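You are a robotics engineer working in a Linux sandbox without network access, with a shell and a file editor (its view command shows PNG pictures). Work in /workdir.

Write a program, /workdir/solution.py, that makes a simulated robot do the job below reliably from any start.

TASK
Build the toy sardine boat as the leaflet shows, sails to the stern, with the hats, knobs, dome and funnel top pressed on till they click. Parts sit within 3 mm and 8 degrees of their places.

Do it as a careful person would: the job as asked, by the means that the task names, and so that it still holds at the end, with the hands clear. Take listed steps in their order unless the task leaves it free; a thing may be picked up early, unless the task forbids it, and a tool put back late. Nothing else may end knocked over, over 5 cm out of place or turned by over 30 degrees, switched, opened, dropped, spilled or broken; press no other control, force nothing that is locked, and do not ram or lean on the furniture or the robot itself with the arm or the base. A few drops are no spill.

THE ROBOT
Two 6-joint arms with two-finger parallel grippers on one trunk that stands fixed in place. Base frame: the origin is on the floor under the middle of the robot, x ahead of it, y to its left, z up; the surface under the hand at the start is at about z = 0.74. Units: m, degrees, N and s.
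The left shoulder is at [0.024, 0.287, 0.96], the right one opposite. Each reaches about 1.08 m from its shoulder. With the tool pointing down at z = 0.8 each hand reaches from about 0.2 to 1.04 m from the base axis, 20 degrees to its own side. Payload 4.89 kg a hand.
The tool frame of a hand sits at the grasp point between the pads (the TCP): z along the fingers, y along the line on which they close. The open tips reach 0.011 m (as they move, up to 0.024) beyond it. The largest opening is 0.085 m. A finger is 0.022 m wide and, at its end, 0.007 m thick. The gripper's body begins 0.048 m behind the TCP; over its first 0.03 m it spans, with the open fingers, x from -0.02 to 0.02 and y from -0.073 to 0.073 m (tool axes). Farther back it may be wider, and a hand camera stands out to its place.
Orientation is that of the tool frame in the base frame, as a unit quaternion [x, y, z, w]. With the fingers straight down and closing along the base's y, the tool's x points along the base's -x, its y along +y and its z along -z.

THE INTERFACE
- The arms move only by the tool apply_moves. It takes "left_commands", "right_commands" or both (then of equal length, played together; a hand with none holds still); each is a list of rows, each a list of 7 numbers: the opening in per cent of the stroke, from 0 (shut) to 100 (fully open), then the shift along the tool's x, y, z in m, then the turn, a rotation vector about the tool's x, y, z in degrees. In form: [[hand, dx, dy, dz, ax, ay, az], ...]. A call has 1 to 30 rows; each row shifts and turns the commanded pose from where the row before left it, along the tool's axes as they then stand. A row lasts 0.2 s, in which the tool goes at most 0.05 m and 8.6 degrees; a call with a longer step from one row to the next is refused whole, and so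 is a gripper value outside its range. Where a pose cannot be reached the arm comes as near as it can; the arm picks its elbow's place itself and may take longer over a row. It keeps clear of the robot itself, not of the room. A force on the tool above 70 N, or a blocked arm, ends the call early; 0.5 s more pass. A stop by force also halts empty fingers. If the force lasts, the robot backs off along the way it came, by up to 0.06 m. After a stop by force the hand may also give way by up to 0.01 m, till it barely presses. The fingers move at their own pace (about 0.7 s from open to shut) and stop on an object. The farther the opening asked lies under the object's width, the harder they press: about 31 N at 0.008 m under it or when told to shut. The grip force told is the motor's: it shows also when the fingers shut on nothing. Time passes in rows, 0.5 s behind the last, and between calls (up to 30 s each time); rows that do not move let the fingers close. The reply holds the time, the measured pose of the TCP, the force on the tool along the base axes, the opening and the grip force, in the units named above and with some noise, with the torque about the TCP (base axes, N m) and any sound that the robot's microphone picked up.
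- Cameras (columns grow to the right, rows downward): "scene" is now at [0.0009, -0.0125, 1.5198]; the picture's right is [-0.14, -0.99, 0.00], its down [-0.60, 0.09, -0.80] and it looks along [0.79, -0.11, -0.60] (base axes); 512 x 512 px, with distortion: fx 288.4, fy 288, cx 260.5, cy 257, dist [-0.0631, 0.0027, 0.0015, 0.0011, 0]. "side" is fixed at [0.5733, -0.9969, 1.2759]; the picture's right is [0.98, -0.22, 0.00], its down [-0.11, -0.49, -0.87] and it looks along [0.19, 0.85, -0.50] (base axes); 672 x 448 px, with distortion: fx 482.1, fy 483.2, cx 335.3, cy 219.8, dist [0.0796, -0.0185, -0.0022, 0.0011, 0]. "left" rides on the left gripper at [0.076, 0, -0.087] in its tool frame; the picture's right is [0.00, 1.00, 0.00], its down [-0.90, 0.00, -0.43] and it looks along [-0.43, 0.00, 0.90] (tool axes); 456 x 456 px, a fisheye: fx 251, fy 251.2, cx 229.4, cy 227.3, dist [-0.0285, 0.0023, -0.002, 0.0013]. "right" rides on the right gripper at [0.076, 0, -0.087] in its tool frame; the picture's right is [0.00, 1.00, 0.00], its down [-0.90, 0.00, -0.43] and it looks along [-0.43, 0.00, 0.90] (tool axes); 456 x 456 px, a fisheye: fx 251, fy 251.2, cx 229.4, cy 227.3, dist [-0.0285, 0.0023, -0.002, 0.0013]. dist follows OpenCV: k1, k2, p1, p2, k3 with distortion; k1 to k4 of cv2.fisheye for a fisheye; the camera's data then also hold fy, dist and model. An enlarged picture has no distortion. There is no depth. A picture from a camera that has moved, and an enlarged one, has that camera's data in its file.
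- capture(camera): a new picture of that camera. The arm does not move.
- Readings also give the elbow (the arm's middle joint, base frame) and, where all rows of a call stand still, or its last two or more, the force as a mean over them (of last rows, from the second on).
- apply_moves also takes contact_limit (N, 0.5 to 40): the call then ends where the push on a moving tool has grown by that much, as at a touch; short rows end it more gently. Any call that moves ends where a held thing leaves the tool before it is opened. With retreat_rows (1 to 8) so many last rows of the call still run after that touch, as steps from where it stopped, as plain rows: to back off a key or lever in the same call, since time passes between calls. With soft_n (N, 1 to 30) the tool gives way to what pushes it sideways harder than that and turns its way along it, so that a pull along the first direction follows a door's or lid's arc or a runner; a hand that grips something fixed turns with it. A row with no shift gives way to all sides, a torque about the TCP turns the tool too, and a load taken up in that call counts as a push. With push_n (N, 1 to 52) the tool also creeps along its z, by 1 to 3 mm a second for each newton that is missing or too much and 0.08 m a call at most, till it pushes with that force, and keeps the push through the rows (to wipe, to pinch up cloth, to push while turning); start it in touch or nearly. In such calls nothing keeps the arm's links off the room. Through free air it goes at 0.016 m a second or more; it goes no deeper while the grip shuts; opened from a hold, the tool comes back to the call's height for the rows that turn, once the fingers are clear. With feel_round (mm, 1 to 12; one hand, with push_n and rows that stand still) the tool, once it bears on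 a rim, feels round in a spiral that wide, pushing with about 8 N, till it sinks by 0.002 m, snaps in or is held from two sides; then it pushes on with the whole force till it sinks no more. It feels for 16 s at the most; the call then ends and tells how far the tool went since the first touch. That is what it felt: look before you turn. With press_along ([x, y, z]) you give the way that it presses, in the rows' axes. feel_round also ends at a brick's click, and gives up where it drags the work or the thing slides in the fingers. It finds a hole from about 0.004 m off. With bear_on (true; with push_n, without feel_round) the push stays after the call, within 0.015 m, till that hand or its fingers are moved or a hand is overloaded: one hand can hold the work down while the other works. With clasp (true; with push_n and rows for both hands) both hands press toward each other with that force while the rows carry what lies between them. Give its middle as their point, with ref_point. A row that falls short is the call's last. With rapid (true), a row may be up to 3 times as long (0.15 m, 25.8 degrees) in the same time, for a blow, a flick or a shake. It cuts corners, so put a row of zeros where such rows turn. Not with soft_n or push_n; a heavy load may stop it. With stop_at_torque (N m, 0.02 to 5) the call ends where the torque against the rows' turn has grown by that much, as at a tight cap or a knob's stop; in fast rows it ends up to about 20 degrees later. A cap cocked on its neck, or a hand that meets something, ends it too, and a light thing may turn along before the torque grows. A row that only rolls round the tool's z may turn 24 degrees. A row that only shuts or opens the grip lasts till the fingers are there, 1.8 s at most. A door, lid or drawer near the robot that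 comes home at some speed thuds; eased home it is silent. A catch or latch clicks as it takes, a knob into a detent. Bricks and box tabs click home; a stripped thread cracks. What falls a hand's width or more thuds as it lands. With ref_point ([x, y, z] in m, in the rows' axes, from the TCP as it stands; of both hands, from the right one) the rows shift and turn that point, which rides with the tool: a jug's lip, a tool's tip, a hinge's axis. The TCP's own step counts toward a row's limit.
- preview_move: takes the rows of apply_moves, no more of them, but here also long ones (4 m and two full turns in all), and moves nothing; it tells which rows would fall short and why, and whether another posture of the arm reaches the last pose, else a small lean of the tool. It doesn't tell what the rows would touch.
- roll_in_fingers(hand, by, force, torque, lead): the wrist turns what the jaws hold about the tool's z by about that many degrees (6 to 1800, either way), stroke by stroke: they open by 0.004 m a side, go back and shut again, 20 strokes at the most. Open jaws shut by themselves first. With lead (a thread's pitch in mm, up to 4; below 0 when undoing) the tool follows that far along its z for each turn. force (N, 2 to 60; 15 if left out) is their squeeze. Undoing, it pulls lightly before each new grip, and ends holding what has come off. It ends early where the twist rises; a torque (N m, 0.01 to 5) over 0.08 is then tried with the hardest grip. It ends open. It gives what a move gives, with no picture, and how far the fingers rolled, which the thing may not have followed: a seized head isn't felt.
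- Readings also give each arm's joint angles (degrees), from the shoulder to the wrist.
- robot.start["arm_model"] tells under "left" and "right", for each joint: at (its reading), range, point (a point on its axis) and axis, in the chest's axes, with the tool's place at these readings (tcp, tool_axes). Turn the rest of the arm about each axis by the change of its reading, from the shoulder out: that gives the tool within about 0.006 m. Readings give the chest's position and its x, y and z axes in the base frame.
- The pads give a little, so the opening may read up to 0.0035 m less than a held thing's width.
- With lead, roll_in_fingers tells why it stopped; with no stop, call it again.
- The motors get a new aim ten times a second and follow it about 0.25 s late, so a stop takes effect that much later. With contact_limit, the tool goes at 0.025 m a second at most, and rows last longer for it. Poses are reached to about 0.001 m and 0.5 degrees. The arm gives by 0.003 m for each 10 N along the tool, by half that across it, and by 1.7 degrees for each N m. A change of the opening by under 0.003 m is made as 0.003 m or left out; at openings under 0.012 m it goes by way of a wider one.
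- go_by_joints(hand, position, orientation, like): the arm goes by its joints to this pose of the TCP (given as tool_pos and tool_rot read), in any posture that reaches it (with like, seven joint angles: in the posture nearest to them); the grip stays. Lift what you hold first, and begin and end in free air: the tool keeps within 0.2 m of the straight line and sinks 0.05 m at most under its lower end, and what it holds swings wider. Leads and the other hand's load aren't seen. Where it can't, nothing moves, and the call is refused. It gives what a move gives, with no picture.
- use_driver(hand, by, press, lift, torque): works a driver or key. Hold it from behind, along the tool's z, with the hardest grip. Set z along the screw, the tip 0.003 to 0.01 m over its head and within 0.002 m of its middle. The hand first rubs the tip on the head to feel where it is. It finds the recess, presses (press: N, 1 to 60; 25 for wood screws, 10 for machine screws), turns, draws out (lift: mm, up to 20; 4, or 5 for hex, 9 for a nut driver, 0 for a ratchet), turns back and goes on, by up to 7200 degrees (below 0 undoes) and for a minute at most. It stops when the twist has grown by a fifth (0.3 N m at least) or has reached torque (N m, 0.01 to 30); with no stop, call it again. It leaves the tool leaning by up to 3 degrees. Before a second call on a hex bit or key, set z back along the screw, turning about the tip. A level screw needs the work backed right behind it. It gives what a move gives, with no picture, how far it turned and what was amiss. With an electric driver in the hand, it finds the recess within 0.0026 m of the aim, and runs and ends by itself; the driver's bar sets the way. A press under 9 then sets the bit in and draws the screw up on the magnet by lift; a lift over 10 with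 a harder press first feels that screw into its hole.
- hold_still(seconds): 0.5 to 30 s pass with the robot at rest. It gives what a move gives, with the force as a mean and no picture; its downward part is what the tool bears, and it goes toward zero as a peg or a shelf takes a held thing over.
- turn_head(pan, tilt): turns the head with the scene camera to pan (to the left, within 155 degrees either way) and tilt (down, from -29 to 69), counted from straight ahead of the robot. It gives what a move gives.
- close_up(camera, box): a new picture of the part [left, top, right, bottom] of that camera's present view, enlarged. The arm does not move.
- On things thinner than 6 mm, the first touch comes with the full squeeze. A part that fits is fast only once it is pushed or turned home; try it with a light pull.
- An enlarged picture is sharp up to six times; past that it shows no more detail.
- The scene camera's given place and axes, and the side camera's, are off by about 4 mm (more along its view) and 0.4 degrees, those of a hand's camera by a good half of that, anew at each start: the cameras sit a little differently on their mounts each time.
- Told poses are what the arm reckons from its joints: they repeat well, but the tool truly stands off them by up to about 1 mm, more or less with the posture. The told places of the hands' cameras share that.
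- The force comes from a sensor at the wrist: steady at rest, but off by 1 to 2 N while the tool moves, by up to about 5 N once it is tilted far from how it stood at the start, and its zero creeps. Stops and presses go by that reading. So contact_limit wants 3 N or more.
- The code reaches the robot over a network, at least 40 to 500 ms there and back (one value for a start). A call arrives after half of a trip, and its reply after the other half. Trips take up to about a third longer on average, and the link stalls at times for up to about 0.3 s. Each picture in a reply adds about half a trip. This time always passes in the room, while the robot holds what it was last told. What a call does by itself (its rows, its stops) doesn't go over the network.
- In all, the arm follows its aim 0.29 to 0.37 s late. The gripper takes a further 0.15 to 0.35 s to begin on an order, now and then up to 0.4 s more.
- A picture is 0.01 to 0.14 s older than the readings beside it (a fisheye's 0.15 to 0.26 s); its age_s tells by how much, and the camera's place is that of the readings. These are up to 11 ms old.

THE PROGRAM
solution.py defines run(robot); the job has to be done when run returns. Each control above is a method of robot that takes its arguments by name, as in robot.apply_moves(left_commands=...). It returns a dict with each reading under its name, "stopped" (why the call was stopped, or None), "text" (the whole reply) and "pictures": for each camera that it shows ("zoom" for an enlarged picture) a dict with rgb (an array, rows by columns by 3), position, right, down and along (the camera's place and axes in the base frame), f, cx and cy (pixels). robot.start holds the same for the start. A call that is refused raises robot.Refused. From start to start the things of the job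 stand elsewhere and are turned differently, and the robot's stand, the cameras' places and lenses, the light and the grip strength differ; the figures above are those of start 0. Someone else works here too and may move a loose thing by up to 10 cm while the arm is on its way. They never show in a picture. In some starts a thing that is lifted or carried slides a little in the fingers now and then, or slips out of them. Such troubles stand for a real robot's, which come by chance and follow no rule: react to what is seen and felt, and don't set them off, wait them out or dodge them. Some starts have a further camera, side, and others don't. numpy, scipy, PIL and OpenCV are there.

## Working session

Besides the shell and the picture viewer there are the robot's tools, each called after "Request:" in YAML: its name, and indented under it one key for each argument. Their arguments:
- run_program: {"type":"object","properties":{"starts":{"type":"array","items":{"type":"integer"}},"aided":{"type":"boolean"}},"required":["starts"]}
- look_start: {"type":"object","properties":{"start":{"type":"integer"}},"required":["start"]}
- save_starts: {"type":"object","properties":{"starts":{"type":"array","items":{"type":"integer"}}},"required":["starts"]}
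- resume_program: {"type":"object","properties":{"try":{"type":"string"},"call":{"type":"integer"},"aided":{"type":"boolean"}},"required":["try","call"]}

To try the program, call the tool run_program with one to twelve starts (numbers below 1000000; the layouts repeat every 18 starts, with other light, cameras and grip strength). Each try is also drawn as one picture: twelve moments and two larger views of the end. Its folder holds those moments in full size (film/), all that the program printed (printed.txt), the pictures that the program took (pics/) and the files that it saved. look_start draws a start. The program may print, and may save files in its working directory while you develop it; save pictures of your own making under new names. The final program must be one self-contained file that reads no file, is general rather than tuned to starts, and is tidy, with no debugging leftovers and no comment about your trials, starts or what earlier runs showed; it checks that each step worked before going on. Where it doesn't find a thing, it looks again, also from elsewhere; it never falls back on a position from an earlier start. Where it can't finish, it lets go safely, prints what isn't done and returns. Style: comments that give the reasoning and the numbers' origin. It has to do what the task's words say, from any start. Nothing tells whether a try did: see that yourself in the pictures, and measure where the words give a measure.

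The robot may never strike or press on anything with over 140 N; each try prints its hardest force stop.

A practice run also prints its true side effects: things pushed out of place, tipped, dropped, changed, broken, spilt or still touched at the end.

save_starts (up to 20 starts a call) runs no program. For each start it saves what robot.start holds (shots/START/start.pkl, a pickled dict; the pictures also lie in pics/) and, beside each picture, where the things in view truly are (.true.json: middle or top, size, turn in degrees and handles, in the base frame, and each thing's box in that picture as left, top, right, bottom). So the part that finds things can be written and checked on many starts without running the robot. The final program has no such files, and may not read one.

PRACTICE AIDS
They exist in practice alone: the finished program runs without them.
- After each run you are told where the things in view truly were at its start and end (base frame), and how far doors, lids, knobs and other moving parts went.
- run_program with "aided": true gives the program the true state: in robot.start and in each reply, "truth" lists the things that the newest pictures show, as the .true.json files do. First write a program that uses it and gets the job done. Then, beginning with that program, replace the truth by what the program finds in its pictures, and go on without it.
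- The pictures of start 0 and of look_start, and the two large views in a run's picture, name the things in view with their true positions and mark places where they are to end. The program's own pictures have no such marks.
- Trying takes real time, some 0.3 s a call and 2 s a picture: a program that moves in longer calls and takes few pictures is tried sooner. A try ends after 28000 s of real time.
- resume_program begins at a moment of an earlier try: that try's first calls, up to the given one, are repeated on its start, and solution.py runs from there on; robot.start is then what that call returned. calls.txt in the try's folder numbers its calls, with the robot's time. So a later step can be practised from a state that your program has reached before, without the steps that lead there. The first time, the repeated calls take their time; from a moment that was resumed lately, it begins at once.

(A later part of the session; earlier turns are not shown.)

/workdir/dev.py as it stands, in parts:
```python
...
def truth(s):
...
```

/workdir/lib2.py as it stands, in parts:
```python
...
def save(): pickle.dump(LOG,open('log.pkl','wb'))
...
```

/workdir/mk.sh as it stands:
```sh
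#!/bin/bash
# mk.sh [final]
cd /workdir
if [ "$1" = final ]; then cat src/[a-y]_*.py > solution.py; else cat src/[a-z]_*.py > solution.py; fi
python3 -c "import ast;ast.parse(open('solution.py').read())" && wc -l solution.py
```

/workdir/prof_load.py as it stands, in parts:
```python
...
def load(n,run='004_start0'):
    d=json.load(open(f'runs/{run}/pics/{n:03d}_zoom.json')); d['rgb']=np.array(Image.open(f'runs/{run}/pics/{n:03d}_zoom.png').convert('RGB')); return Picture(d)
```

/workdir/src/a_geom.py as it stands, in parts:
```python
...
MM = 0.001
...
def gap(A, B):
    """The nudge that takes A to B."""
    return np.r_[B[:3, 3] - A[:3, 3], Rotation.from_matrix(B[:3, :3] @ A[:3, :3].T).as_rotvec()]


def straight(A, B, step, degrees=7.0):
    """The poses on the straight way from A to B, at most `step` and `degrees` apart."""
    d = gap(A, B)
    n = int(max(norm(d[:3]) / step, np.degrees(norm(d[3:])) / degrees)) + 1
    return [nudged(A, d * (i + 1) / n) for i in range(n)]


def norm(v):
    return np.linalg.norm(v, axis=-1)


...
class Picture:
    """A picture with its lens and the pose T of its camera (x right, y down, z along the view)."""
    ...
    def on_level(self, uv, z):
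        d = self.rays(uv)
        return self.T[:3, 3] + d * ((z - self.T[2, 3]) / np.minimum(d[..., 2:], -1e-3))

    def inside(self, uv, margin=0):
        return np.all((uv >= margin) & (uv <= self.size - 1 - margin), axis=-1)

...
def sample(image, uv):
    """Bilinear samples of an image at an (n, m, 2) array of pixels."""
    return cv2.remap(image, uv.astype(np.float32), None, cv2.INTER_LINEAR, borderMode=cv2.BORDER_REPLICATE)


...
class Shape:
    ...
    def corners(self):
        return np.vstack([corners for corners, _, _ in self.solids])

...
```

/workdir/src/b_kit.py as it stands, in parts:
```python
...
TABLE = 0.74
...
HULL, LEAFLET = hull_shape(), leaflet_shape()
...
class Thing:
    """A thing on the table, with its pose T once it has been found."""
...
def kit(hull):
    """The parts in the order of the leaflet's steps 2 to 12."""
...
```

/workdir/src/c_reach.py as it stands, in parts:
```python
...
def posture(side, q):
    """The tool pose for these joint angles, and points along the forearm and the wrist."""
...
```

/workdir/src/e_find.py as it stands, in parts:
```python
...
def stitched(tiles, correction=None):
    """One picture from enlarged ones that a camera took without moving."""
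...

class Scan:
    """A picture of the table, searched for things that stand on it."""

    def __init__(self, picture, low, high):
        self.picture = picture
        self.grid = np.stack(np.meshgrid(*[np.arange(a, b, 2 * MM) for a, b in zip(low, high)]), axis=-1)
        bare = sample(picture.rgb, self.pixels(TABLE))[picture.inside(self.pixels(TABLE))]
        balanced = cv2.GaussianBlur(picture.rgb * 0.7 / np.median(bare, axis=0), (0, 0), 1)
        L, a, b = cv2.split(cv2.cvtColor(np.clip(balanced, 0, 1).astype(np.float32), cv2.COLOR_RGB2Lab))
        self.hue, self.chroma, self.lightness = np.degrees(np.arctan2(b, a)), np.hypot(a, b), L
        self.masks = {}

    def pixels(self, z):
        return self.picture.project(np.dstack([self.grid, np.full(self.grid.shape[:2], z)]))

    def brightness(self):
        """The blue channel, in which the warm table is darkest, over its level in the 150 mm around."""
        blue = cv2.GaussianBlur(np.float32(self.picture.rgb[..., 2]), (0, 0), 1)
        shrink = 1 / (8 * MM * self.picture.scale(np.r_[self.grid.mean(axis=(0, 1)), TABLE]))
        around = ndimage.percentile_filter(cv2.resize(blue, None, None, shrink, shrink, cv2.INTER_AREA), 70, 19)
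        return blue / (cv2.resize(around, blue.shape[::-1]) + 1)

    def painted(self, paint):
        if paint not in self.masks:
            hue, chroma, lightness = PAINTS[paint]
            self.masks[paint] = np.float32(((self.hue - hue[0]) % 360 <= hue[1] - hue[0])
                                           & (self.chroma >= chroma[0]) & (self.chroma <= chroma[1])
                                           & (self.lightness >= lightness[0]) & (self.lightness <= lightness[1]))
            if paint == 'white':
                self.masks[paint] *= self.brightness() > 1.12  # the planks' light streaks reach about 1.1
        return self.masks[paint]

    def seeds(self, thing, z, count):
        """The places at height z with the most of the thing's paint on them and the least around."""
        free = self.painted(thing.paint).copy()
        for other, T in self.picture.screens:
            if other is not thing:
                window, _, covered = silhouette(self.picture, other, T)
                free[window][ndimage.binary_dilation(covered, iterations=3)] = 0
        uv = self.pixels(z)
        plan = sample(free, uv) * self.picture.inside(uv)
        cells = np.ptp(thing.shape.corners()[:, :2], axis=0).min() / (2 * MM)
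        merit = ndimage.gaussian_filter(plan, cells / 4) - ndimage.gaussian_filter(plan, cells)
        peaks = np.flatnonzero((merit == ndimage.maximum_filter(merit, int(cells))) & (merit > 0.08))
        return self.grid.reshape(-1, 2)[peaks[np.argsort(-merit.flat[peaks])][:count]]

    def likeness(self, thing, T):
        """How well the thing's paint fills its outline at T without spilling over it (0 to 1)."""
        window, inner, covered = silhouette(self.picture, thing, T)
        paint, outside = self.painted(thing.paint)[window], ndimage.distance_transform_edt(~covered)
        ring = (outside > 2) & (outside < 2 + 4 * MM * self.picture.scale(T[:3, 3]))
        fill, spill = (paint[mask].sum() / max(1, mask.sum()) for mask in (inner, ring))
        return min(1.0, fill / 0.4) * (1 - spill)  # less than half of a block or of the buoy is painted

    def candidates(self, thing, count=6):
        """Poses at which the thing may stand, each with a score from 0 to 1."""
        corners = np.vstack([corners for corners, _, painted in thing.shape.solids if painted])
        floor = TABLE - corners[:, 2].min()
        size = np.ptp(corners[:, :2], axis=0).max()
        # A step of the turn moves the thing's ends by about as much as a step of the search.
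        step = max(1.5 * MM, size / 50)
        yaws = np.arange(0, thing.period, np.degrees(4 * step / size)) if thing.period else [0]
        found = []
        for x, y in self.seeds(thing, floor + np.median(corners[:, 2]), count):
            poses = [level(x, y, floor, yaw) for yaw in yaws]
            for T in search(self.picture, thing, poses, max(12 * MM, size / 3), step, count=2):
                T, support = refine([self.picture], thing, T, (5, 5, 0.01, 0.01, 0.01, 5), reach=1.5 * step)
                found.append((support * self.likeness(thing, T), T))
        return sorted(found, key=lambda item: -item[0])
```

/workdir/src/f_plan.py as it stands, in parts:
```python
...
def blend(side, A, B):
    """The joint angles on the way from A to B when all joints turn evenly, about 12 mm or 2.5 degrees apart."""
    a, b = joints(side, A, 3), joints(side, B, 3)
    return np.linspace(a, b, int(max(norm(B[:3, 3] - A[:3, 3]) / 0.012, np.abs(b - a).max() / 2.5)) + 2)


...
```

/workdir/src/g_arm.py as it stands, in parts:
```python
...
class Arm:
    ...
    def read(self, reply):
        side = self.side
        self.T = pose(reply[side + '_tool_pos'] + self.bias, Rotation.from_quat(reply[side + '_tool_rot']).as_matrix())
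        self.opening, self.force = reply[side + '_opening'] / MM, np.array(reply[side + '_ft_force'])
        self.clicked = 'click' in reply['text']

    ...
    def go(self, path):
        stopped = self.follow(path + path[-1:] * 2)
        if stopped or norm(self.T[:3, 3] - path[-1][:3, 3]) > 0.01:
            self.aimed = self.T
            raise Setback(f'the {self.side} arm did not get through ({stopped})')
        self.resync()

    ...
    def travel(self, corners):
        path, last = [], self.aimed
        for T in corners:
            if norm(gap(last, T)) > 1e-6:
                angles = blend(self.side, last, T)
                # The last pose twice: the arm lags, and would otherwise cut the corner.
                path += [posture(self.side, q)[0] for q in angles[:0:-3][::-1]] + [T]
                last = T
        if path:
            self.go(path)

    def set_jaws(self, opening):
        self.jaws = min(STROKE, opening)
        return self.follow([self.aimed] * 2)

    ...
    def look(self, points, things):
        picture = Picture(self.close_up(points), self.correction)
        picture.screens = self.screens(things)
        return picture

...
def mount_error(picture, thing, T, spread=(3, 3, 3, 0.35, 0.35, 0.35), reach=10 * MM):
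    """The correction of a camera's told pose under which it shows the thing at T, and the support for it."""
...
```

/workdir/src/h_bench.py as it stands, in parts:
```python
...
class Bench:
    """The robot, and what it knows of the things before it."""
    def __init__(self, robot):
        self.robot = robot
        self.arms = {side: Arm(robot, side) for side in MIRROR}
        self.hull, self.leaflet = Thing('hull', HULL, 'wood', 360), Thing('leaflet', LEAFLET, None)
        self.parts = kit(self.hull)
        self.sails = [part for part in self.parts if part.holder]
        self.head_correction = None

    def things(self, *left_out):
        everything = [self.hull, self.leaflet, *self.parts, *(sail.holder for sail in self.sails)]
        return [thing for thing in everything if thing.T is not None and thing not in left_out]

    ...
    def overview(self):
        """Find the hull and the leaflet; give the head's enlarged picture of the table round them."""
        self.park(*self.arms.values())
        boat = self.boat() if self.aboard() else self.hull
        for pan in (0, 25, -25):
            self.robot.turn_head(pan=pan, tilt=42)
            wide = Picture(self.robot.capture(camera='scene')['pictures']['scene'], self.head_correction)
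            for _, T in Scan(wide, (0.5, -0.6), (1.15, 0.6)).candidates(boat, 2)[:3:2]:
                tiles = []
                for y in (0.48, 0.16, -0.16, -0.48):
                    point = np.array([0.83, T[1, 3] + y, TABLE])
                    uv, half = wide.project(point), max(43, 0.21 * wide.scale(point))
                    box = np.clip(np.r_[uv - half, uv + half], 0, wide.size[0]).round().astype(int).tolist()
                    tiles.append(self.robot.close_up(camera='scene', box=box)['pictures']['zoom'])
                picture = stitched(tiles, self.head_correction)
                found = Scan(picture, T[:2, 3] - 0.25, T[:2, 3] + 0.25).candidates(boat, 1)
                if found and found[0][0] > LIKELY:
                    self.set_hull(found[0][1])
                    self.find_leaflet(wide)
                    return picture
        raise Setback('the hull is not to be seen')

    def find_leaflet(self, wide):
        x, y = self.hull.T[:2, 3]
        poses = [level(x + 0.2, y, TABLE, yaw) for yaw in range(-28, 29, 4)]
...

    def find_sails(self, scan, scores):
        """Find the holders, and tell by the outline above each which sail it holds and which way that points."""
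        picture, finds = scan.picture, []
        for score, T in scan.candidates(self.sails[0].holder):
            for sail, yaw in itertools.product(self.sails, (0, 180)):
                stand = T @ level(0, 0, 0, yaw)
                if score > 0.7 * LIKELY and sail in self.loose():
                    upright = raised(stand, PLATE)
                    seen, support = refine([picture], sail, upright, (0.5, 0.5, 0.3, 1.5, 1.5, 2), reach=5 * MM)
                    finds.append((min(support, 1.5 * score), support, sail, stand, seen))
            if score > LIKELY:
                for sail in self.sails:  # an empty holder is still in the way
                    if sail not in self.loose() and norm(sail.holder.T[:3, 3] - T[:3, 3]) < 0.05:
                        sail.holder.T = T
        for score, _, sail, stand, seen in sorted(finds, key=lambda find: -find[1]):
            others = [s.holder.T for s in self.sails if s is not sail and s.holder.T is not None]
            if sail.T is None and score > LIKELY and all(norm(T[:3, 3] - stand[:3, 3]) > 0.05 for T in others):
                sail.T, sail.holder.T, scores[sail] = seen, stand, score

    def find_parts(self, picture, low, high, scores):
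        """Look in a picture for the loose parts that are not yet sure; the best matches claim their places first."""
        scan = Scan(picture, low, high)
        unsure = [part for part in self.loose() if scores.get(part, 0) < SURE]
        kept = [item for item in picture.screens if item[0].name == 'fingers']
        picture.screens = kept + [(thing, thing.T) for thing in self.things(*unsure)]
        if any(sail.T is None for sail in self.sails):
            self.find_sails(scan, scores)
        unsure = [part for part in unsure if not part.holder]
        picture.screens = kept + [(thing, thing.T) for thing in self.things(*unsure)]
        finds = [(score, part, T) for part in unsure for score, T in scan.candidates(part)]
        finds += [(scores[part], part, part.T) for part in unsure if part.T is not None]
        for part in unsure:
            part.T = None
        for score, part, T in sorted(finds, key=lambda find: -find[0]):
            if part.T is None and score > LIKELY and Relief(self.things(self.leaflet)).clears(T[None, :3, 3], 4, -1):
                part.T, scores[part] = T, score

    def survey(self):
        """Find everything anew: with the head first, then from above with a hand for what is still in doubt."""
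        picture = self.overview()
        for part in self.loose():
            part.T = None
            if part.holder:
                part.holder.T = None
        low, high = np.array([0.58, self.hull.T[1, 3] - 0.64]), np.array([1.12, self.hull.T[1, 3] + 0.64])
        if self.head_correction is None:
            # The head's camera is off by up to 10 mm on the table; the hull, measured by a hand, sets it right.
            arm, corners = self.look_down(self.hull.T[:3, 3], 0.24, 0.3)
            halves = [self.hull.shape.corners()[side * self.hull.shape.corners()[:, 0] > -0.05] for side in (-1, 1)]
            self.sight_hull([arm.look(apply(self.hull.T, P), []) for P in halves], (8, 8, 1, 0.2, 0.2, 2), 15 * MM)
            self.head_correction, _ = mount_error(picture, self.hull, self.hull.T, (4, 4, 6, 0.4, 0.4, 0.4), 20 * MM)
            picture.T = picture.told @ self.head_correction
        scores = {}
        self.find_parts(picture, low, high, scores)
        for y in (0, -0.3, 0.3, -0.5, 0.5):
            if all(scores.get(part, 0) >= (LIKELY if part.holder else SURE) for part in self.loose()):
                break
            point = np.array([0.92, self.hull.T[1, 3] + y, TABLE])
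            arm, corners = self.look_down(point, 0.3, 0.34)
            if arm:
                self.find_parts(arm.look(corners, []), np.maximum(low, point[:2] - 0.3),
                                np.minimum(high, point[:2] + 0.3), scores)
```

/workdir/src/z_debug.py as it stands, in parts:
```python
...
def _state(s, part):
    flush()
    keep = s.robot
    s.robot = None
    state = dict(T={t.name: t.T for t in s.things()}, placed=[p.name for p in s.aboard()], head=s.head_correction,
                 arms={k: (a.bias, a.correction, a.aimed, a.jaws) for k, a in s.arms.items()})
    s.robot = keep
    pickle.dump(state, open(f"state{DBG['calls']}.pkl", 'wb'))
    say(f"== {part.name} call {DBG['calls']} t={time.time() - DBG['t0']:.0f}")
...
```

View /workdir/v/a.png

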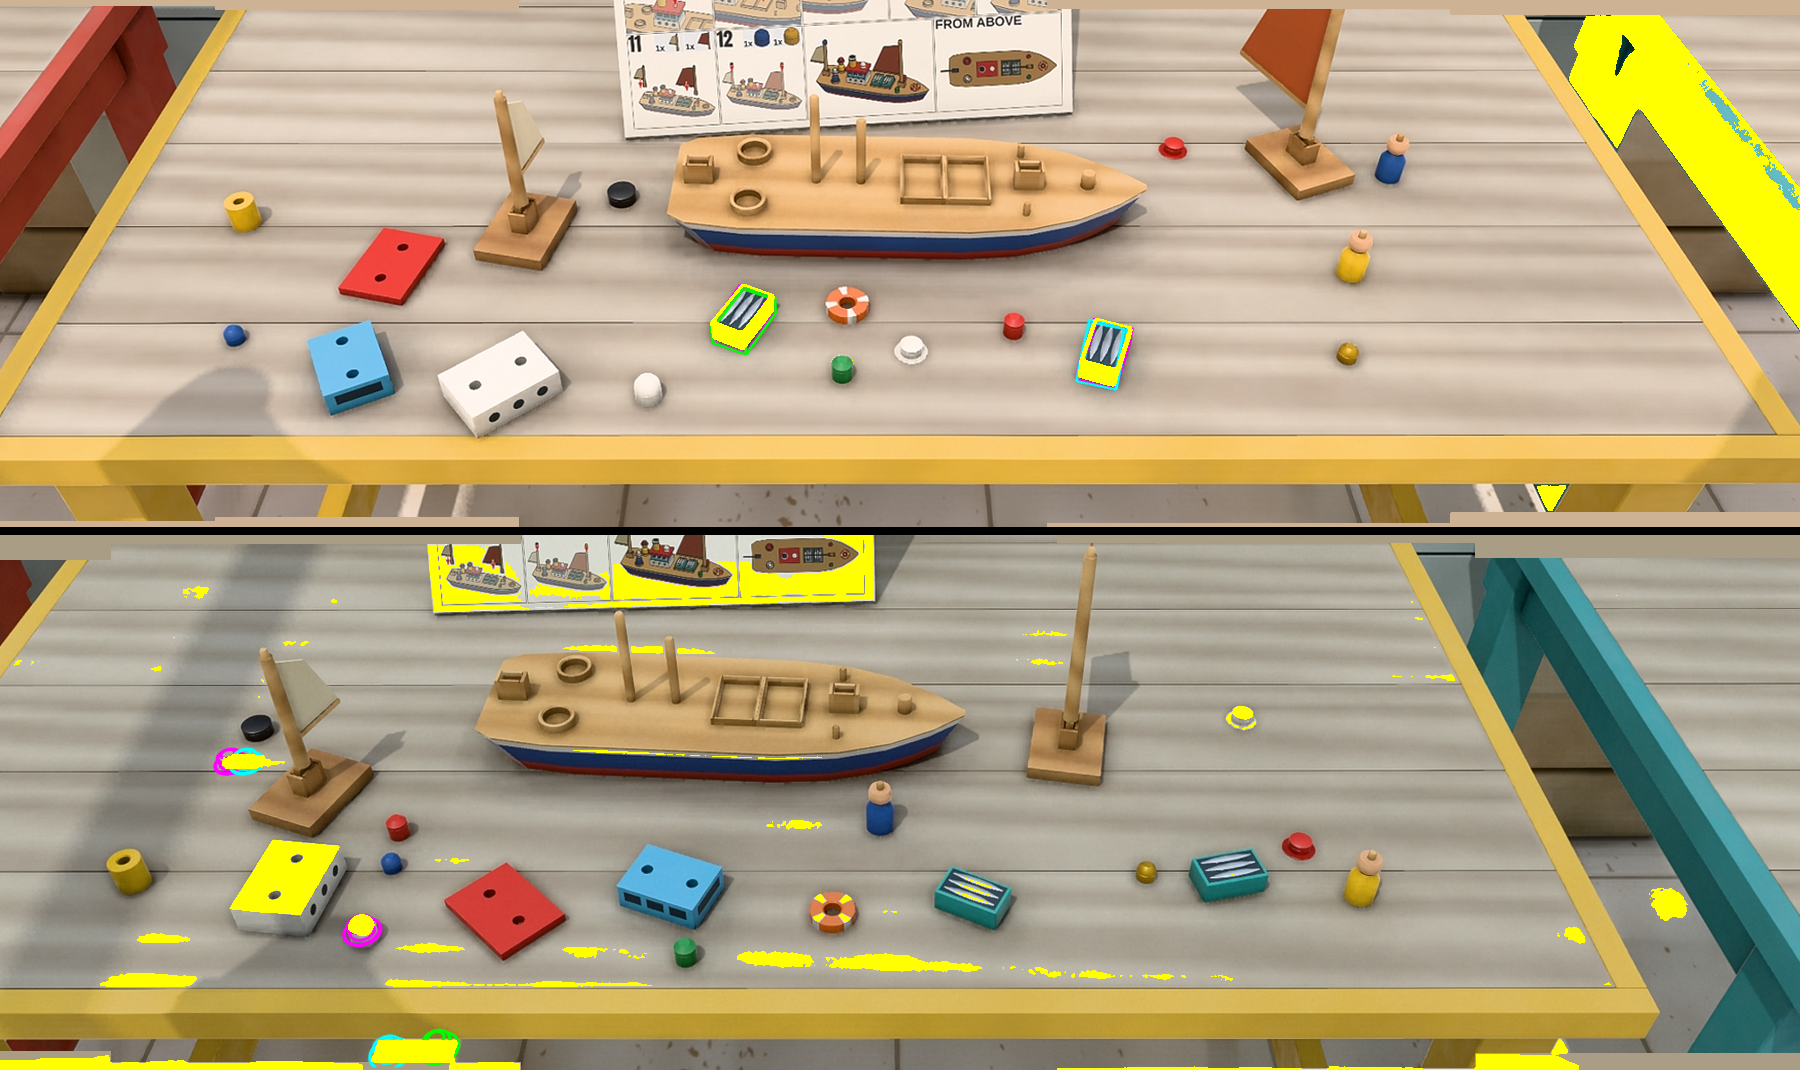

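```bash
cd /workdir; python3 - <<'E'
p='src/e_find.py'; s=open(p).read()
old=s[s.index("class Scan:"):s.index("        balanced = cv2.Gaus")]
new='''def square(middle, half):
    return np.asarray(middle)[:2] + np.array([(-1, -1), (1, -1), (1, 1), (-1, 1)]) * half


def depth_in(outline, P):
    """How far points lie inside a convex outline on the table."""
    sides = ConvexHull(outline).equations
    return -(P[..., :2] @ sides[:, :2].T + sides[:, 2]).max(axis=-1)


class Scan:
    """A picture, searched for things that stand within an outline on the table."""

    def __init__(self, picture, outline):
        self.picture, self.outline = picture, outline
        spans = zip(outline.min(axis=0) - 0.03, outline.max(axis=0) + 0.03)
        self.grid = np.stack(np.meshgrid(*[np.arange(a, b, 2 * MM) for a, b in spans]), axis=-1)
        self.depth = depth_in(outline, self.grid)
        bare = sample(picture.rgb, self.pixels(TABLE))[picture.inside(self.pixels(TABLE)) & (self.depth > 0)]
'''
s=s.replace(old,new)
s=s.replace('''                self.masks[paint] *= self.brightness() > 1.12  # the planks' light streaks reach about 1.1
''','''                self.masks[paint] *= np.clip((self.brightness() - 1.09) / 0.08, 0, 1)  # the planks' streaks reach 1.1
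''')
s=s.replace('''    def seeds(self''','''    def table_top(self):
        """The outline of the grey planks, which a painted frame parts from the floor."""
        uv = self.pixels(TABLE)
        grey = (sample(np.float32((self.chroma < 12) & (self.lightness > 40)), uv) > 0.5) & self.picture.inside(uv)
        patches, _ = ndimage.label(ndimage.binary_opening(ndimage.binary_closing(grey), iterations=3))
        P = self.grid[patches == np.bincount(patches[patches > 0]).argmax()]
        return P[ConvexHull(P).vertices]

    def seeds(self''')
s=s.replace("(merit > 0.08))","(merit > 0.08) & (self.depth > -0.03))")
s=s.replace("max(12 * MM, size / 3)","np.clip(0.6 * size, 0.012, 0.13)")
s=s.replace('''        found = []
        for x, y in self.seeds(thing, floor + np.median(corners[:, 2]), count):''','''        found = []
        for x, y in self.seeds(thing, floor + np.median(corners[:, 2]), count):''')
s=s.replace('''                found.append((support * self.likeness(thing, T), T))
''','''                if depth_in(self.outline, T[:3, 3]) > -0.02:
                    found.append((support * self.likeness(thing, T), T))
            if len(found) > 2 * enough and sum(score > 0.7 for score, _ in found[::2]) >= enough:
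                break
''')
s=s.replace("def candidates(self, thing, count=6):","def candidates(self, thing, count=12, enough=2):")
s=s.replace('''            if len(found) > 2 * enough and sum(score > 0.7 for score, _ in found[::2]) >= enough:
                break
''','').replace(", enough=2","")
open(p,'w').write(s)
p='src/h_bench.py'; s=open(p).read()
s=s.replace("Scan(wide, (0.5, -0.6), (1.15, 0.6))","Scan(wide, square((0.85, 0), (0.3, 0.6)))")
s=s.replace("Scan(picture, T[:2, 3] - 0.25, T[:2, 3] + 0.25)","Scan(picture, square(T[:2, 3], 0.25))")
s=s.replace("def find_parts(self, picture, low, high, scores):","def find_parts(self, picture, scores):").replace("scan = Scan(picture, low, high)","scan = Scan(picture, self.top)")
s=s.replace('''        low, high = np.array([0.58, self.hull.T[1, 3] - 0.64]), np.array([1.12, self.hull.T[1, 3] + 0.64])
''','')
s=s.replace('''            picture.T = picture.told @ self.head_correction
''','''            picture.T = picture.told @ self.head_correction
            self.top = Scan(picture, square((0.85, self.hull.T[1, 3]), (0.3, 0.7))).table_top()
''')
s=s.replace("self.find_parts(picture, low, high, scores)","self.find_parts(picture, scores)")
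s=s.replace('''                self.find_parts(arm.look(corners, []), np.maximum(low, point[:2] - 0.3),
                                np.minimum(high, point[:2] + 0.3), scores)''','''                self.find_parts(arm.look(corners, []), scores)''')
s=s.replace("        self.head_correction = None\n","        self.head_correction = None\n        self.top = None  # the outline of the table top\n")
s=s.replace("scan.candidates(self.sails[0].holder)","scan.candidates(self.sails[0].holder, 4)")
s=s.replace("for score, T in scan.candidates(part)]","for score, T in scan.candidates(part, 4 if part.period else 10)]")
open(p,'w').write(s)
p='src/z_debug.py'; s=open(p).read()
s=s.replace("picture, low, high, scores","picture, scores").replace("head=s.head_correction,","head=s.head_correction, top=s.top,")
open(p,'w').write(s)
E
sed -i 's/def candidates(self, thing, count=12):/def candidates(self, thing, count):/' src/e_find.py
cat > t2.py <<'E'
exec(open('dev.py').read())
for s in map(int,sys.argv[1:]):
    L=pickle.load(open(f'runs/014_start{s}/log.pkl','rb'))
    pic=stitched([l['pic'] for l in L if l['name']=='tile']); wide=Picture([l['pic'] for l in L if l['name']=='wide'][0])
    hull,parts=truth(s); t0=time.time()
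    b=Bench.__new__(Bench); b.arms={}; b.hull,b.leaflet=Thing('hull',HULL,'wood',360),Thing('leaflet',LEAFLET,None); b.parts=kit(b.hull); b.sails=[p for p in b.parts if p.holder]
    b.hull.T=hull.T; b.find_leaflet(wide); X,sup=mount_error(pic,hull,hull.T,(4,4,6,.4,.4,.4),20*MM); pic.T=pic.told@X
    b.top=Scan(pic,square((.85,hull.T[1,3]),(.3,.7))).table_top()
    sc={}; b.find_parts(pic,sc)
    err=[min(norm(p.T[:2,3]-r.T[:2,3]) for r in parts if r.shape is q.shape and r.paint==q.paint)*1e3 for p,q in zip(b.parts,parts) if p.T is not None and q.T is not None]
    print(s,b.top.min(0),b.top.max(0),'maxerr',round(max(err)),[(p.name,round(float(sc.get(p,0)),2)) for p in b.parts if sc.get(p,0)<.65],round(time.time()-t0))
    pickle.dump({t.name:t.T for t in b.things()}|{'top':b.top},open(f'v/lay{s%18}.pkl','wb'))
E
export OMP_NUM_THREADS=1 OPENBLAS_NUM_THREADS=1; (python3 t2.py 180 181 182 183 184 > o1.txt &  python3 t2.py 185 186 187 188 > o2.txt; wait); cat o1.txt o2.txt; ./mk.sh
```

```text
180 [ 0.63 -0.73] [1.18 0.59] maxerr 4 [] 31
181 [ 0.63 -0.72] [1.18 0.59] maxerr 2 [] 33
182 [ 0.63 -0.43] [1.18 0.89] maxerr 3 [] 33
183 [ 0.63 -0.63] [1.18 0.69] maxerr 1 [] 30
184 [ 0.63 -0.67] [1.18 0.64] maxerr 4 [] 33
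185 [ 0.63 -0.63] [1.18 0.69] maxerr 1 [('white hat', 0.0)] 34
186 [ 0.63 -0.63] [1.18 0.69] maxerr 1 [] 33
187 [ 0.63 -0.53] [1.18 0.79] maxerr 3 [('radar dome', 0.61)] 30
188 [ 0.63 -0.53] [1.18 0.79] maxerr 3 [('radar dome', 0.64)] 31
1551 solution.py
```

```bash
cd /workdir; cat > t3.py <<'E'
exec(open('dev.py').read())
ims=[]
for s,name in ((185,'white hat'),):
    L=pickle.load(open(f'runs/014_start{s}/log.pkl','rb'))
    pic=stitched([l['pic'] for l in L if l['name']=='tile']); wide=Picture([l['pic'] for l in L if l['name']=='wide'][0])
    hull,parts=truth(s); p=[q for q in parts if q.name==name][0]; D=pickle.load(open(f'v/lay{s%18}.pkl','rb'))
    lf=Thing('l',LEAFLET,None)
    X,sup=mount_error(pic,hull,hull.T,(4,4,6,.4,.4,.4),20*MM); pic.T=pic.told@X
    pic.screens=[(hull,hull.T),(lf,D['leaflet'])]+[(q.holder,q.holder.T) for q in parts if q.holder]+[(q,q.T) for q in parts if q.holder]
    sc=Scan(pic,D['top'])
    print(sc.seeds(p,.745,22).round(3).tolist(), pic.on_level([1345,361],.745))
    c=sc.candidates(p,10); print([(round(float(a),2),round(float(sc.likeness(p,T)),2),T[:2,3].round(3).tolist()) for a,T in c[:5]])
E
python3 t3.py
```

```text
[[1.126, 0.669], [0.644, 0.665], [0.79, 0.667], [0.818, -0.093], [0.886, 0.667], [1.048, 0.669], [0.688, 0.667], [1.0, 0.667], [0.838, 0.669], [1.182, 0.671], [0.934, 0.669], [0.732, 0.667], [0.722, -0.135], [0.638, 0.559], [0.918, 0.471], [0.976, 0.475], [0.956, 0.499], [0.936, 0.445], [0.964, 0.671], [1.062, 0.027], [1.062, 0.065], [0.642, -0.261]] [ 0.72 -0.13  0.74]
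[(0.39, 1.0, [0.816, -0.092]), (0.38, 0.81, [0.809, -0.091]), (0.23, 1.0, [1.182, 0.671]), (0.2, 0.98, [1.192, 0.672]), (0.2, 0.73, [0.875, 0.672])]
```

Request:
run_program:
  starts: [13]

```text
start 13: the program ran to its end; ended at 65 s after 24 calls; force stops 0; side effects: sb cabin is still touched; picture: runs/015_start13/film.png
truly, at the start (base frame, m): boat hull middle [0.875, 0.076, 0.805], turned -88.0 degrees; boat cabin middle [0.725, 0.441, 0.752], turned -178.0 degrees; boat wheelhouse middle [0.899, 0.478, 0.751], turned -88.0 degrees; wheelhouse roof middle [0.798, 0.6, 0.744], turned -53.0 degrees; boat funnel middle [0.777, 0.118, 0.753], turned 97.0 degrees; red boat lamp middle [0.719, 0.118, 0.749], turned 158.0 degrees; green boat lamp middle [0.712, 0.043, 0.749], turned -1.0 degrees; boat lifebuoy middle [0.653, 0.225, 0.744], turned 128.0 degrees; sardine block middle [0.721, -0.113, 0.749], turned 92.0 degrees; sardine block middle [0.759, -0.183, 0.749], turned -74.0 degrees; toy skipper middle [0.758, 0.188, 0.764], turned -77.0 degrees; toy deckhand middle [0.959, -0.373, 0.764], turned 122.0 degrees; main sail middle [0.936, -0.298, 0.844], turned 153.0 degrees; mizzen sail middle [0.864, 0.396, 0.82], turned -174.0 degrees; funnel top middle [0.953, 0.354, 0.746], turned -17.0 degrees; radar dome middle [0.838, 0.314, 0.751], turned -117.0 degrees
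truly, at the end (base frame, m): boat hull middle [0.875, 0.076, 0.805], turned -88.0 degrees; boat cabin middle [0.725, 0.441, 0.763], turned -178.0 degrees; boat wheelhouse middle [0.899, 0.478, 0.751], turned -88.0 degrees; wheelhouse roof middle [0.798, 0.6, 0.744], turned -53.0 degrees; boat funnel middle [0.777, 0.118, 0.753], turned 97.0 degrees; red boat lamp middle [0.719, 0.118, 0.749], turned 158.0 degrees; green boat lamp middle [0.712, 0.043, 0.749], turned -1.0 degrees; boat lifebuoy middle [0.653, 0.225, 0.744], turned 128.0 degrees; sardine block middle [0.721, -0.113, 0.749], turned 92.0 degrees; sardine block middle [0.759, -0.183, 0.749], turned -74.0 degrees; toy skipper middle [0.758, 0.188, 0.764], turned -77.0 degrees; toy deckhand middle [0.959, -0.373, 0.764], turned 122.0 degrees; main sail middle [0.936, -0.298, 0.844], turned 153.0 degrees; mizzen sail middle [0.864, 0.396, 0.82], turned -174.0 degrees; funnel top middle [0.953, 0.354, 0.746], turned -17.0 degrees; radar dome middle [0.838, 0.314, 0.751], turned -117.0 degrees
EXC Refused('row 8 steps farther than a row can; nothing moved')
```

```bash
cd /workdir; ls runs/015_start13; cat runs/015_start13/log.txt | cut -c1-260; python3 - <<'E'
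p='src/e_find.py'; s=open(p).read()
s=s.replace('''        peaks = np.flat''','''        if not thing.period:  # a round thing makes a spot, not a streak: take off what is lopsided
            xx, yy, xy = (ndimage.gaussian_filter(plan, cells / 3, order) for order in ((0, 2), (2, 0), (1, 1)))
            merit -= (cells / 3) ** 2 * np.hypot(xx - yy, 2 * xy)
        peaks = np.flat''')
open(p,'w').write(s)
p='src/g_arm.py'; s=open(p).read()
old=s[s.index("        path, last = [], self.aimed"):s.index("    def set_jaws")]
new='''        path = [self.aimed]
        for T in corners:
            if norm(gap(path[-1], T)) > 1e-6:
                for q in blend(self.side, path[-1], T)[:0:-3][::-1]:
                    path += straight(path[-1], posture(self.side, q)[0], 0.048, 8.4)
                path.append(T)  # twice, since the arm lags and would cut the corner
        self.go(path[1:-1] or path)

'''
s=s.replace(old,new); open(p,'w').write(s)
E
python3 t3.py; ./mk.sh
```

```text
calls.txt
f001.jpg
f001.pkl
f002.jpg
f002.pkl
f003.jpg
f004.jpg
f004.pkl
film
film.png
log.txt
pics
printed.txt
solution.py
state17.pkl
calib left 1.0 [-1.   1.2 -0.6 -0.  -0.1 -0.1]
calib right 1.0 [-0.8  1.3  3.8  0.1  0.2 -0.1]
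   refine boat s=0.21 d= [ 0.5 -1.4  0.2  0.1  0.1  0.7] f001
   locate boat s=0.84 d= [-11.5  -4.8   0.    0.   -0.   -0.8] f002
found f003
survey hull=874,77,-88 leaflet=1066,135,7 cabin=723,442,3 wheelhouse=897,479,93 roof=796,600,128 funnel=776,118,-4 radar dome=837,315,-0 funnel top=953,355,1 aft sardine block=759,-183,106 fore sardine block=722,-113,92 lifebuoy=653,226,-1 green lamp=711,43,-3
== cabin call 17 t=60
 pick cabin left (0.0, 0, 54, 8, 0, 0) pitch -15 cost 2.6 at [723.4 441.6 740. ] call 17
   locate cabin s=0.99 d= [ 1.1 -0.  -0.9 -0.   0.  -0.3] f004
     l n=3   short [-0.2  0.   0.2] F [ 0.  -0.4  0.1] open 64.4
     l n=7 {'contact_limit': 4}  short [-0.2  0.1  0.3] F [-0.1 -0.6  0.1] open 64.4
     l n=2   short [-0.2  0.1  0.5] F [ 0.  -0.7  0.5] open 54.1
Traceback (most recent call last):
  File "solution.py", line 1547, in run
    try: _run(Spy(robot))
         ~~~~^^^^^^^^^^^^
  File "solution.py", line 1451, in run
    Job(robot).build()
    ~~~~~~~~~~~~~~~~^^
  File "solution.py", line 1446, in build
    self.fit(part)
    ~~~~~~~~^^^^^^
  File "solution.py", line 1499, in outer
    r = inner(self, *a, **k)
  File "solution.py", line 1440, in fit
    self.put(self.arms[transfer.side], place, transfer)
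    ~~~~~~~~^^^^^^^^^^^^^^^^^^^^^^^^^^^^^^^^^^^^^^^^^^^
  File "solution.py", line 1409, in put
    self.travel(arm, tool(place.depth + HOVER))
    ~~~~~~~~~~~^^^^^^^^^^^^^^^^^^^^^^^^^^^^^^^^
  File "solution.py", line 1154, in travel
    arm.travel(way)
    ~~~~~~~~~~^^^^^
  File "solution.py", line 1047, in travel
    self.go(path)
    ~~~~~~~^^^^^^
  File "solution.py", line 1024, in go
    stopped = self.follow(path + path[-1:] * 2)
  File "solution.py", line 1499, in outer
    r = inner(self, *a, **k)
  File "solution.py", line 1009, in follow
    reply = self.robot.apply_moves(**{self.side + '_commands': rows}, **options)
  File "solution.py", line 1538, in call
    r = v(**k)
Refused: row 8 steps farther than a row can; nothing moved

end 24 81
[[0.644, 0.671], [1.048, 0.669], [0.686, 0.669], [0.834, 0.669], [0.784, 0.665], [1.182, 0.669], [0.816, -0.093], [0.932, 0.667], [0.882, 0.665], [0.722, -0.135], [1.13, 0.667], [0.978, 0.477], [0.916, 0.469], [1.004, 0.661], [0.96, 0.501], [0.934, 0.443], [0.942, 0.479], [0.952, 0.465], [0.728, 0.667], [0.962, 0.665], [0.638, 0.561], [0.678, -0.615]] [ 0.72 -0.13  0.74]
[(0.78, 1.0, [0.719, -0.134]), (0.38, 1.0, [0.816, -0.092]), (0.37, 0.81, [0.809, -0.091]), (0.24, 1.0, [1.182, 0.671]), (0.21, 0.98, [1.192, 0.672])]
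1552 solution.py
```

Request:
run_program:
  starts: [13]

```text
start 13: the program ran to its end; ended at 285 s after 138 calls; force stops 0; side effects: sb catch1 is still touched; picture: runs/016_start13/film.png
truly, at the start (base frame, m): boat hull middle [0.875, 0.076, 0.805], turned -88.0 degrees; boat cabin middle [0.725, 0.441, 0.752], turned -178.0 degrees; boat wheelhouse middle [0.899, 0.478, 0.751], turned -88.0 degrees; wheelhouse roof middle [0.798, 0.6, 0.744], turned -53.0 degrees; boat funnel middle [0.777, 0.118, 0.753], turned 97.0 degrees; red boat lamp middle [0.719, 0.118, 0.749], turned 158.0 degrees; green boat lamp middle [0.712, 0.043, 0.749], turned -1.0 degrees; boat lifebuoy middle [0.653, 0.225, 0.744], turned 128.0 degrees; sardine block middle [0.721, -0.113, 0.749], turned 92.0 degrees; sardine block middle [0.759, -0.183, 0.749], turned -74.0 degrees; toy skipper middle [0.758, 0.188, 0.764], turned -77.0 degrees; toy deckhand middle [0.959, -0.373, 0.764], turned 122.0 degrees; main sail middle [0.936, -0.298, 0.844], turned 153.0 degrees; mizzen sail middle [0.864, 0.396, 0.82], turned -174.0 degrees; funnel top middle [0.953, 0.354, 0.746], turned -17.0 degrees; radar dome middle [0.838, 0.314, 0.751], turned -117.0 degrees
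truly, at the end (base frame, m): boat hull middle [0.876, 0.075, 0.805], turned -88.0 degrees; boat cabin middle [0.874, 0.135, 0.794], turned 92.0 degrees; boat wheelhouse middle [0.874, 0.134, 0.817], turned 92.0 degrees; wheelhouse roof middle [0.874, 0.134, 0.832], turned 92.0 degrees; boat funnel middle [0.874, 0.153, 0.849], turned 77.0 degrees; red boat lamp middle [0.719, 0.118, 0.749], turned 158.0 degrees; green boat lamp middle [0.712, 0.043, 0.749], turned -1.0 degrees; boat lifebuoy middle [0.653, 0.225, 0.744], turned 128.0 degrees; sardine block middle [0.721, -0.113, 0.749], turned 92.0 degrees; sardine block middle [0.759, -0.183, 0.76], turned -74.0 degrees; toy skipper middle [0.758, 0.188, 0.764], turned -77.0 degrees; toy deckhand middle [0.959, -0.373, 0.764], turned 122.0 degrees; main sail middle [0.936, -0.298, 0.844], turned 153.0 degrees; mizzen sail middle [0.864, 0.396, 0.82], turned -174.0 degrees; funnel top middle [0.873, 0.154, 0.868], turned -13.0 degrees; radar dome middle [0.874, 0.116, 0.847], turned -171.0 degrees
EXC Setback('the right arm has no free way')
```

```bash
cd /workdir; sed -n '7,$p' runs/016_start13/log.txt | cut -c1-200 | grep -v '^  File\|^    [a-zA-Z~]' | sed "s/{'contact_limit': \([0-9]\)}/CL\1/"
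```

```text
== cabin call 17 t=54
 pick cabin left (0.0, 0, 54, 8, 0, 0) pitch -15 cost 2.6 at [723.6 441.4 740. ] call 17
   locate cabin s=0.99 d= [ 0.9  0.4 -0.7  0.   0.  -0.3] f004
     l n=3   short [0.2 0.9 0.5] F [-0.3 -0.6  0.1] open 64.4
     l n=7 CL4  short [ 0.1 -0.1  0.2] F [-0.1 -0.5  0.2] open 64.4
     l n=2   short [ 0.2 -0.1  0.4] F [-0.1 -0.6  0.3] open 54.1
   refine cabin s=0.94 d= [-0.1 -0.   0.1 -0.   0.  -0. ] f005
   refine boat s=0.90 d= [-0.3  0.1 -0.4  0.2  0.  -0. ] f006
     l n=3   short [0.6 0.5 0.6] F [ 0.9 -0.5 -1. ] open 54.1
     l n=36 CL5  short [0.6 0.2 0.8] F [1.1 0.5 2.8] open 54.1
     l n=2   short [ 0.7  0.2 -0.3] F [ 0.2 -0.3  0.1] open 60.1
   locate cabin s=0.97 d= [ 0.4 -0.4 -0.3 -0.   0.   0.1] f007
== wheelhouse call 32 t=104
 pick wheelhouse left (0.0, 0, 48, 6, 0, 0) pitch -0 cost 0.7 at [897.6 479.2 740. ] call 32
   locate wheelhouse s=0.97 d= [ 0.4 -0.9 -0.6 -0.   0.  -0.2] f008
     l n=3   short [-0.2 -0.3  0.1] F [ 0.3 -0.2 -0.1] open 60.1
     l n=7 CL4  short [-0.3 -0.7 -0.5] F [-0.1  0.3  0.3] open 60.1
     l n=2   short [-0.3 -0.5 -0.3] F [0.3 0.  0.3] open 47.9
   refine wheelhouse s=0.91 d= [ 0.1  0.5 -0.2  0.2  0.1  0. ] f009
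   refine boat s=0.91 d= [ 0.4 -0.1  0.6 -0.2  0.   0. ] f010
     l n=3   short [-0.5  0.9  0.6] F [-0.2  0.3 -0.4] open 47.9
     l n=3   short [-0.7  0.   0.5] F [ 0.3  0.  -0.5] open 47.9
     l n=3   short [0.4 0.2 0.5] F [ 0.   0.1 -0.5] open 47.9
     l n=28 CL5  short [ 0.3 -0.   0.6] F [ 0.  -0.3  0. ] open 47.9
     l n=2   short [ 0.3 -0.   0.7] F [-0.1 -0.5  0.2] open 53.5
   locate wheelhouse s=0.97 d= [ 0.1 -0.3 -1.   0.2  0.2  0. ] f011
== roof call 49 t=142
 pick roof left (0.0, 0, 56, 1.5, 0, 0) pitch -0 cost 0.3 at [796.3 600.1 740. ] call 49
   locate roof s=1.00 d= [ 1.4 -0.6 -1.  -0.   0.  -0.1] f012
     l n=3   short [ 0.2 -0.2  0. ] F [ 0.2  0.  -0.5] open 66.7
     l n=5 CL4  short [0.3 0.2 0. ] F [-0.1 -0.4  0.5] open 66.7
     l n=2   short [0.3 0.2 0.1] F [ 0.  -0.4  0.5] open 56.1
   refine roof s=0.91 d= [ 0.1  0.1 -0.3  0.1  0.  -0.3] f013
   refine boat s=0.97 d= [-0.1 -0.3 -0.4 -0.2 -0.   0. ] f014
     l n=3   short [-0.4 -0.6  0. ] F [ 0.  -0.5  0.4] open 56.1
     l n=3   short [-0.4 -0.6  0.1] F [ 0.3 -0.3  0.3] open 56.1
     l n=3   short [-0.2  0.4  0. ] F [ 0.2 -0.7 -0.4] open 56.1
     l n=21 CL5  short [-0.1  0.2  0.3] F [-0.4 -0.1 -0.2] open 56.1
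     l n=2   short [-0.1  0.4  0.5] F [-0.1 -0.4 -0.6] open 62.0
     l n=4   short [0.1 0.5 0.2] F [ 0.  -0.1 -0.6] open 62.0
   locate roof s=0.86 d= [ 0.2  0.2 -0.3  0.1  0.  -0. ] f015
== funnel call 67 t=179
 pick funnel left (0, 0, 23, 10, 0, 0) pitch 0 cost 0.7 at [776.3 117.9 740. ] call 67
   locate funnel s=0.84 d= [-2.1  0.7  3.7  0.  -0.   0.5] f016
     l n=3   short [0.8 0.3 0.1] F [ 0.6 -0.1  0. ] open 34.0
     l n=7 CL4  short [-0.1  0.3  0.5] F [-0.3 -0.4  0.3] open 34.0
     l n=2   short [-0.1  0.3  0.6] F [ 0.  -0.1  0.5] open 24.1
   refine funnel s=0.79 d= [ 1.2 -0.6 -2.7 -0.1  0.9 -0.1] f017
   refine boat s=0.82 d= [-0.   0.1  0.8  0.1  0.2 -0.1] f018
     l n=3   short [-0.5  0.1  0.3] F [ 0.2 -0.2  0.3] open 24.1
     l n=18 CL5  short [0.  0.5 1.5] F [ 0.2 -0.1  1.6] open 24.1
     l n=2   short [-0.2  0.4  0.8] F [-0.2  0.  -0.1] open 28.7
   locate funnel s=0.97 d= [-1.   0.4  3.  -0.6 -1.3  0.3] f019
== radar dome call 81 t=206
 pick radar dome left (0, 0, 20, 3, 0, 0) pitch -0 cost 0.6 at [837.7 314.9 740. ] call 81
   locate radar dome s=0.77 d= [-0.2 -0.1  0.4  0.  -0.   0.5] f020
     l n=3   short [0.1 0.4 0.3] F [ 0.2 -0.1  0.4] open 28.7
     l n=8 CL4  short [0.  0.7 0.5] F [ 0.1 -0.3  0.1] open 28.7
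     l n=2   short [0.1 0.5 0.5] F [ 0.2 -0.4  0.2] open 20.1
   refine radar dome s=0.77 d= [ 0.2  0.1 -1.  -1.2  1.   0. ] f021
   refine boat s=0.75 d= [ 0.2  0.1 -0.6 -0.1 -0.1 -0.1] f022
     l n=3   short [-0.2  0.2  0.1] F [0.  0.  0.3] open 20.1
     l n=10 CL5  short [0.1 0.4 2.1] F [ 0.  -0.1  3.8] open 20.1
     l n=3   short [ 0.3 -0.1  2.3] F [-0.1 -0.4  5.2] open 20.1
     l n=4   short [ 0.4 -0.1  4.9] F [-2.2  0.5 10.8] open 20.1
     l n=4   short [ 0.6 -0.2  7.7] F [-0.1  0.7 14.2] open 20.1
     l n=4   short [ 0.6 -0.3 10.2] F [-3.6  1.2 19.4] open 20.1 heard=snap
     l n=4   short [ 0.9 -0.3 11.3] F [-0.3 -1.  19.6] open 19.5
     l n=4   short [ 1.5 -0.4 27.1] F [-0.9 -0.3 45.7] open 19.5
     l n=3   short [ 1.6 -0.4 28.4] F [-1.1  0.  48.9] open 19.5
     l n=2   short [ 0.   0.  -0.1] F [ 0.5 -0.3  0.4] open 25.1
   locate radar dome s=0.78 d= [-0.2 -0.4  1.1  0.6 -0.4 -0.3] f023
== funnel top call 106 t=326
 pick funnel top left (0, 0, 25, 2, 0, 0) pitch 0 cost 1.5 at [953.2 355.1 740. ] call 106
   locate funnel top s=0.96 d= [ 0.3 -0.8 -0.3  0.   0.  -0.7] f024
     l n=3   short [ 1.3  0.2 -0.2] F [ 0.3 -0.3  0.1] open 35.3
     l n=6 CL4  short [-0.3  0.2 -0.4] F [ 0.2 -0.2  0.4] open 35.3
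     l n=2   short [-0.2  0.2 -0.3] F [-0.1  0.1  0.5] open 24.8
   refine funnel top s=0.87 d= [ 0.8 -0.3 -1.1 -0.2 -0.5  0. ] f025
   refine boat s=0.86 d= [ 0.2 -0.3 -0.1  0.1  0.1 -0. ] f026
     l n=3   short [-0.1  0.3  0.3] F [ 0.1 -0.1  0.3] open 24.8
     l n=9 CL5 stopped in row 9 (left hand): the force on the tool changed by as much as was asked; the commanded pose now lies on the row's line, as far along as the tool got short [
     l n=4   short [0.4 0.3 0.6] F [ 1.7 -0.4  0.7] open 24.8
     ! ['heard=snap']
     l n=2   short [0.6 0.1 1.2] F [0.1 0.8 0.3] open 30.0
     l n=4   short [-0.1  0.  -0. ] F [ 0.   0.2 -0.5] open 30.0
   locate funnel top s=0.94 d= [ 0.8 -1.   0.5 -0.6 -3.5  1.7] f027
== aft sardine block call 131 t=428
 pick aft sardine block right (0.0, 0, 50, 9, 0, 0) pitch 25 cost 2.1 at [ 759.8 -183.1  740. ] call 131
   locate aft sardine block s=0.72 d= [-0.1 -2.4 -0.   0.   0.   0.5] f028
     r n=3   short [ 0.2  0.1 -0.2] F [0.  0.1 1.8] open 60.4
     r n=6 CL4  short [0.  0.1 0. ] F [0.8 0.  1.9] open 60.4
     r n=2   short [0.  0.2 0.2] F [ 0.6 -0.2  1.5] open 50.2
Traceback (most recent call last):
<run_path>.Setback: the right arm has no free way

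end 138 442
```

```bash
cd /workdir; cat > ov.py <<'E'
import sys,glob,numpy as np
from PIL import Image,ImageDraw
d=glob.glob(f'/workdir/runs/{sys.argv[1]}*')[0]; ims=[]
for a in sys.argv[2:]:
    n,*k=a.split(':'); im=Image.open(f'{d}/f{int(n):03d}.jpg'); 
    parts=[im.crop((456*j,0,456*j+456,456)) for j in range(im.width//456) if not k or str(j) in k] if im.height==456 else [im.resize((456,int(456*im.height/im.width)))]
    for p in parts: ImageDraw.Draw(p).text((4,4),n,fill=(255,255,0)); ims.append(p)
c=min(4,len(ims)); W=Image.new('RGB',(456*c,456*((len(ims)+c-1)//c)))
for i,p in enumerate(ims): W.paste(p,(i%c*456,i//c*456))
W.save('/workdir/v/a.png')
E
python3 ov.py 016 16 17:0 19 20 21:0 25:0 27 28; grep -n "heard\|snap" runs/016_start13/calls.txt | head -3 | cut -c1-300
```

```text
(no output)
```

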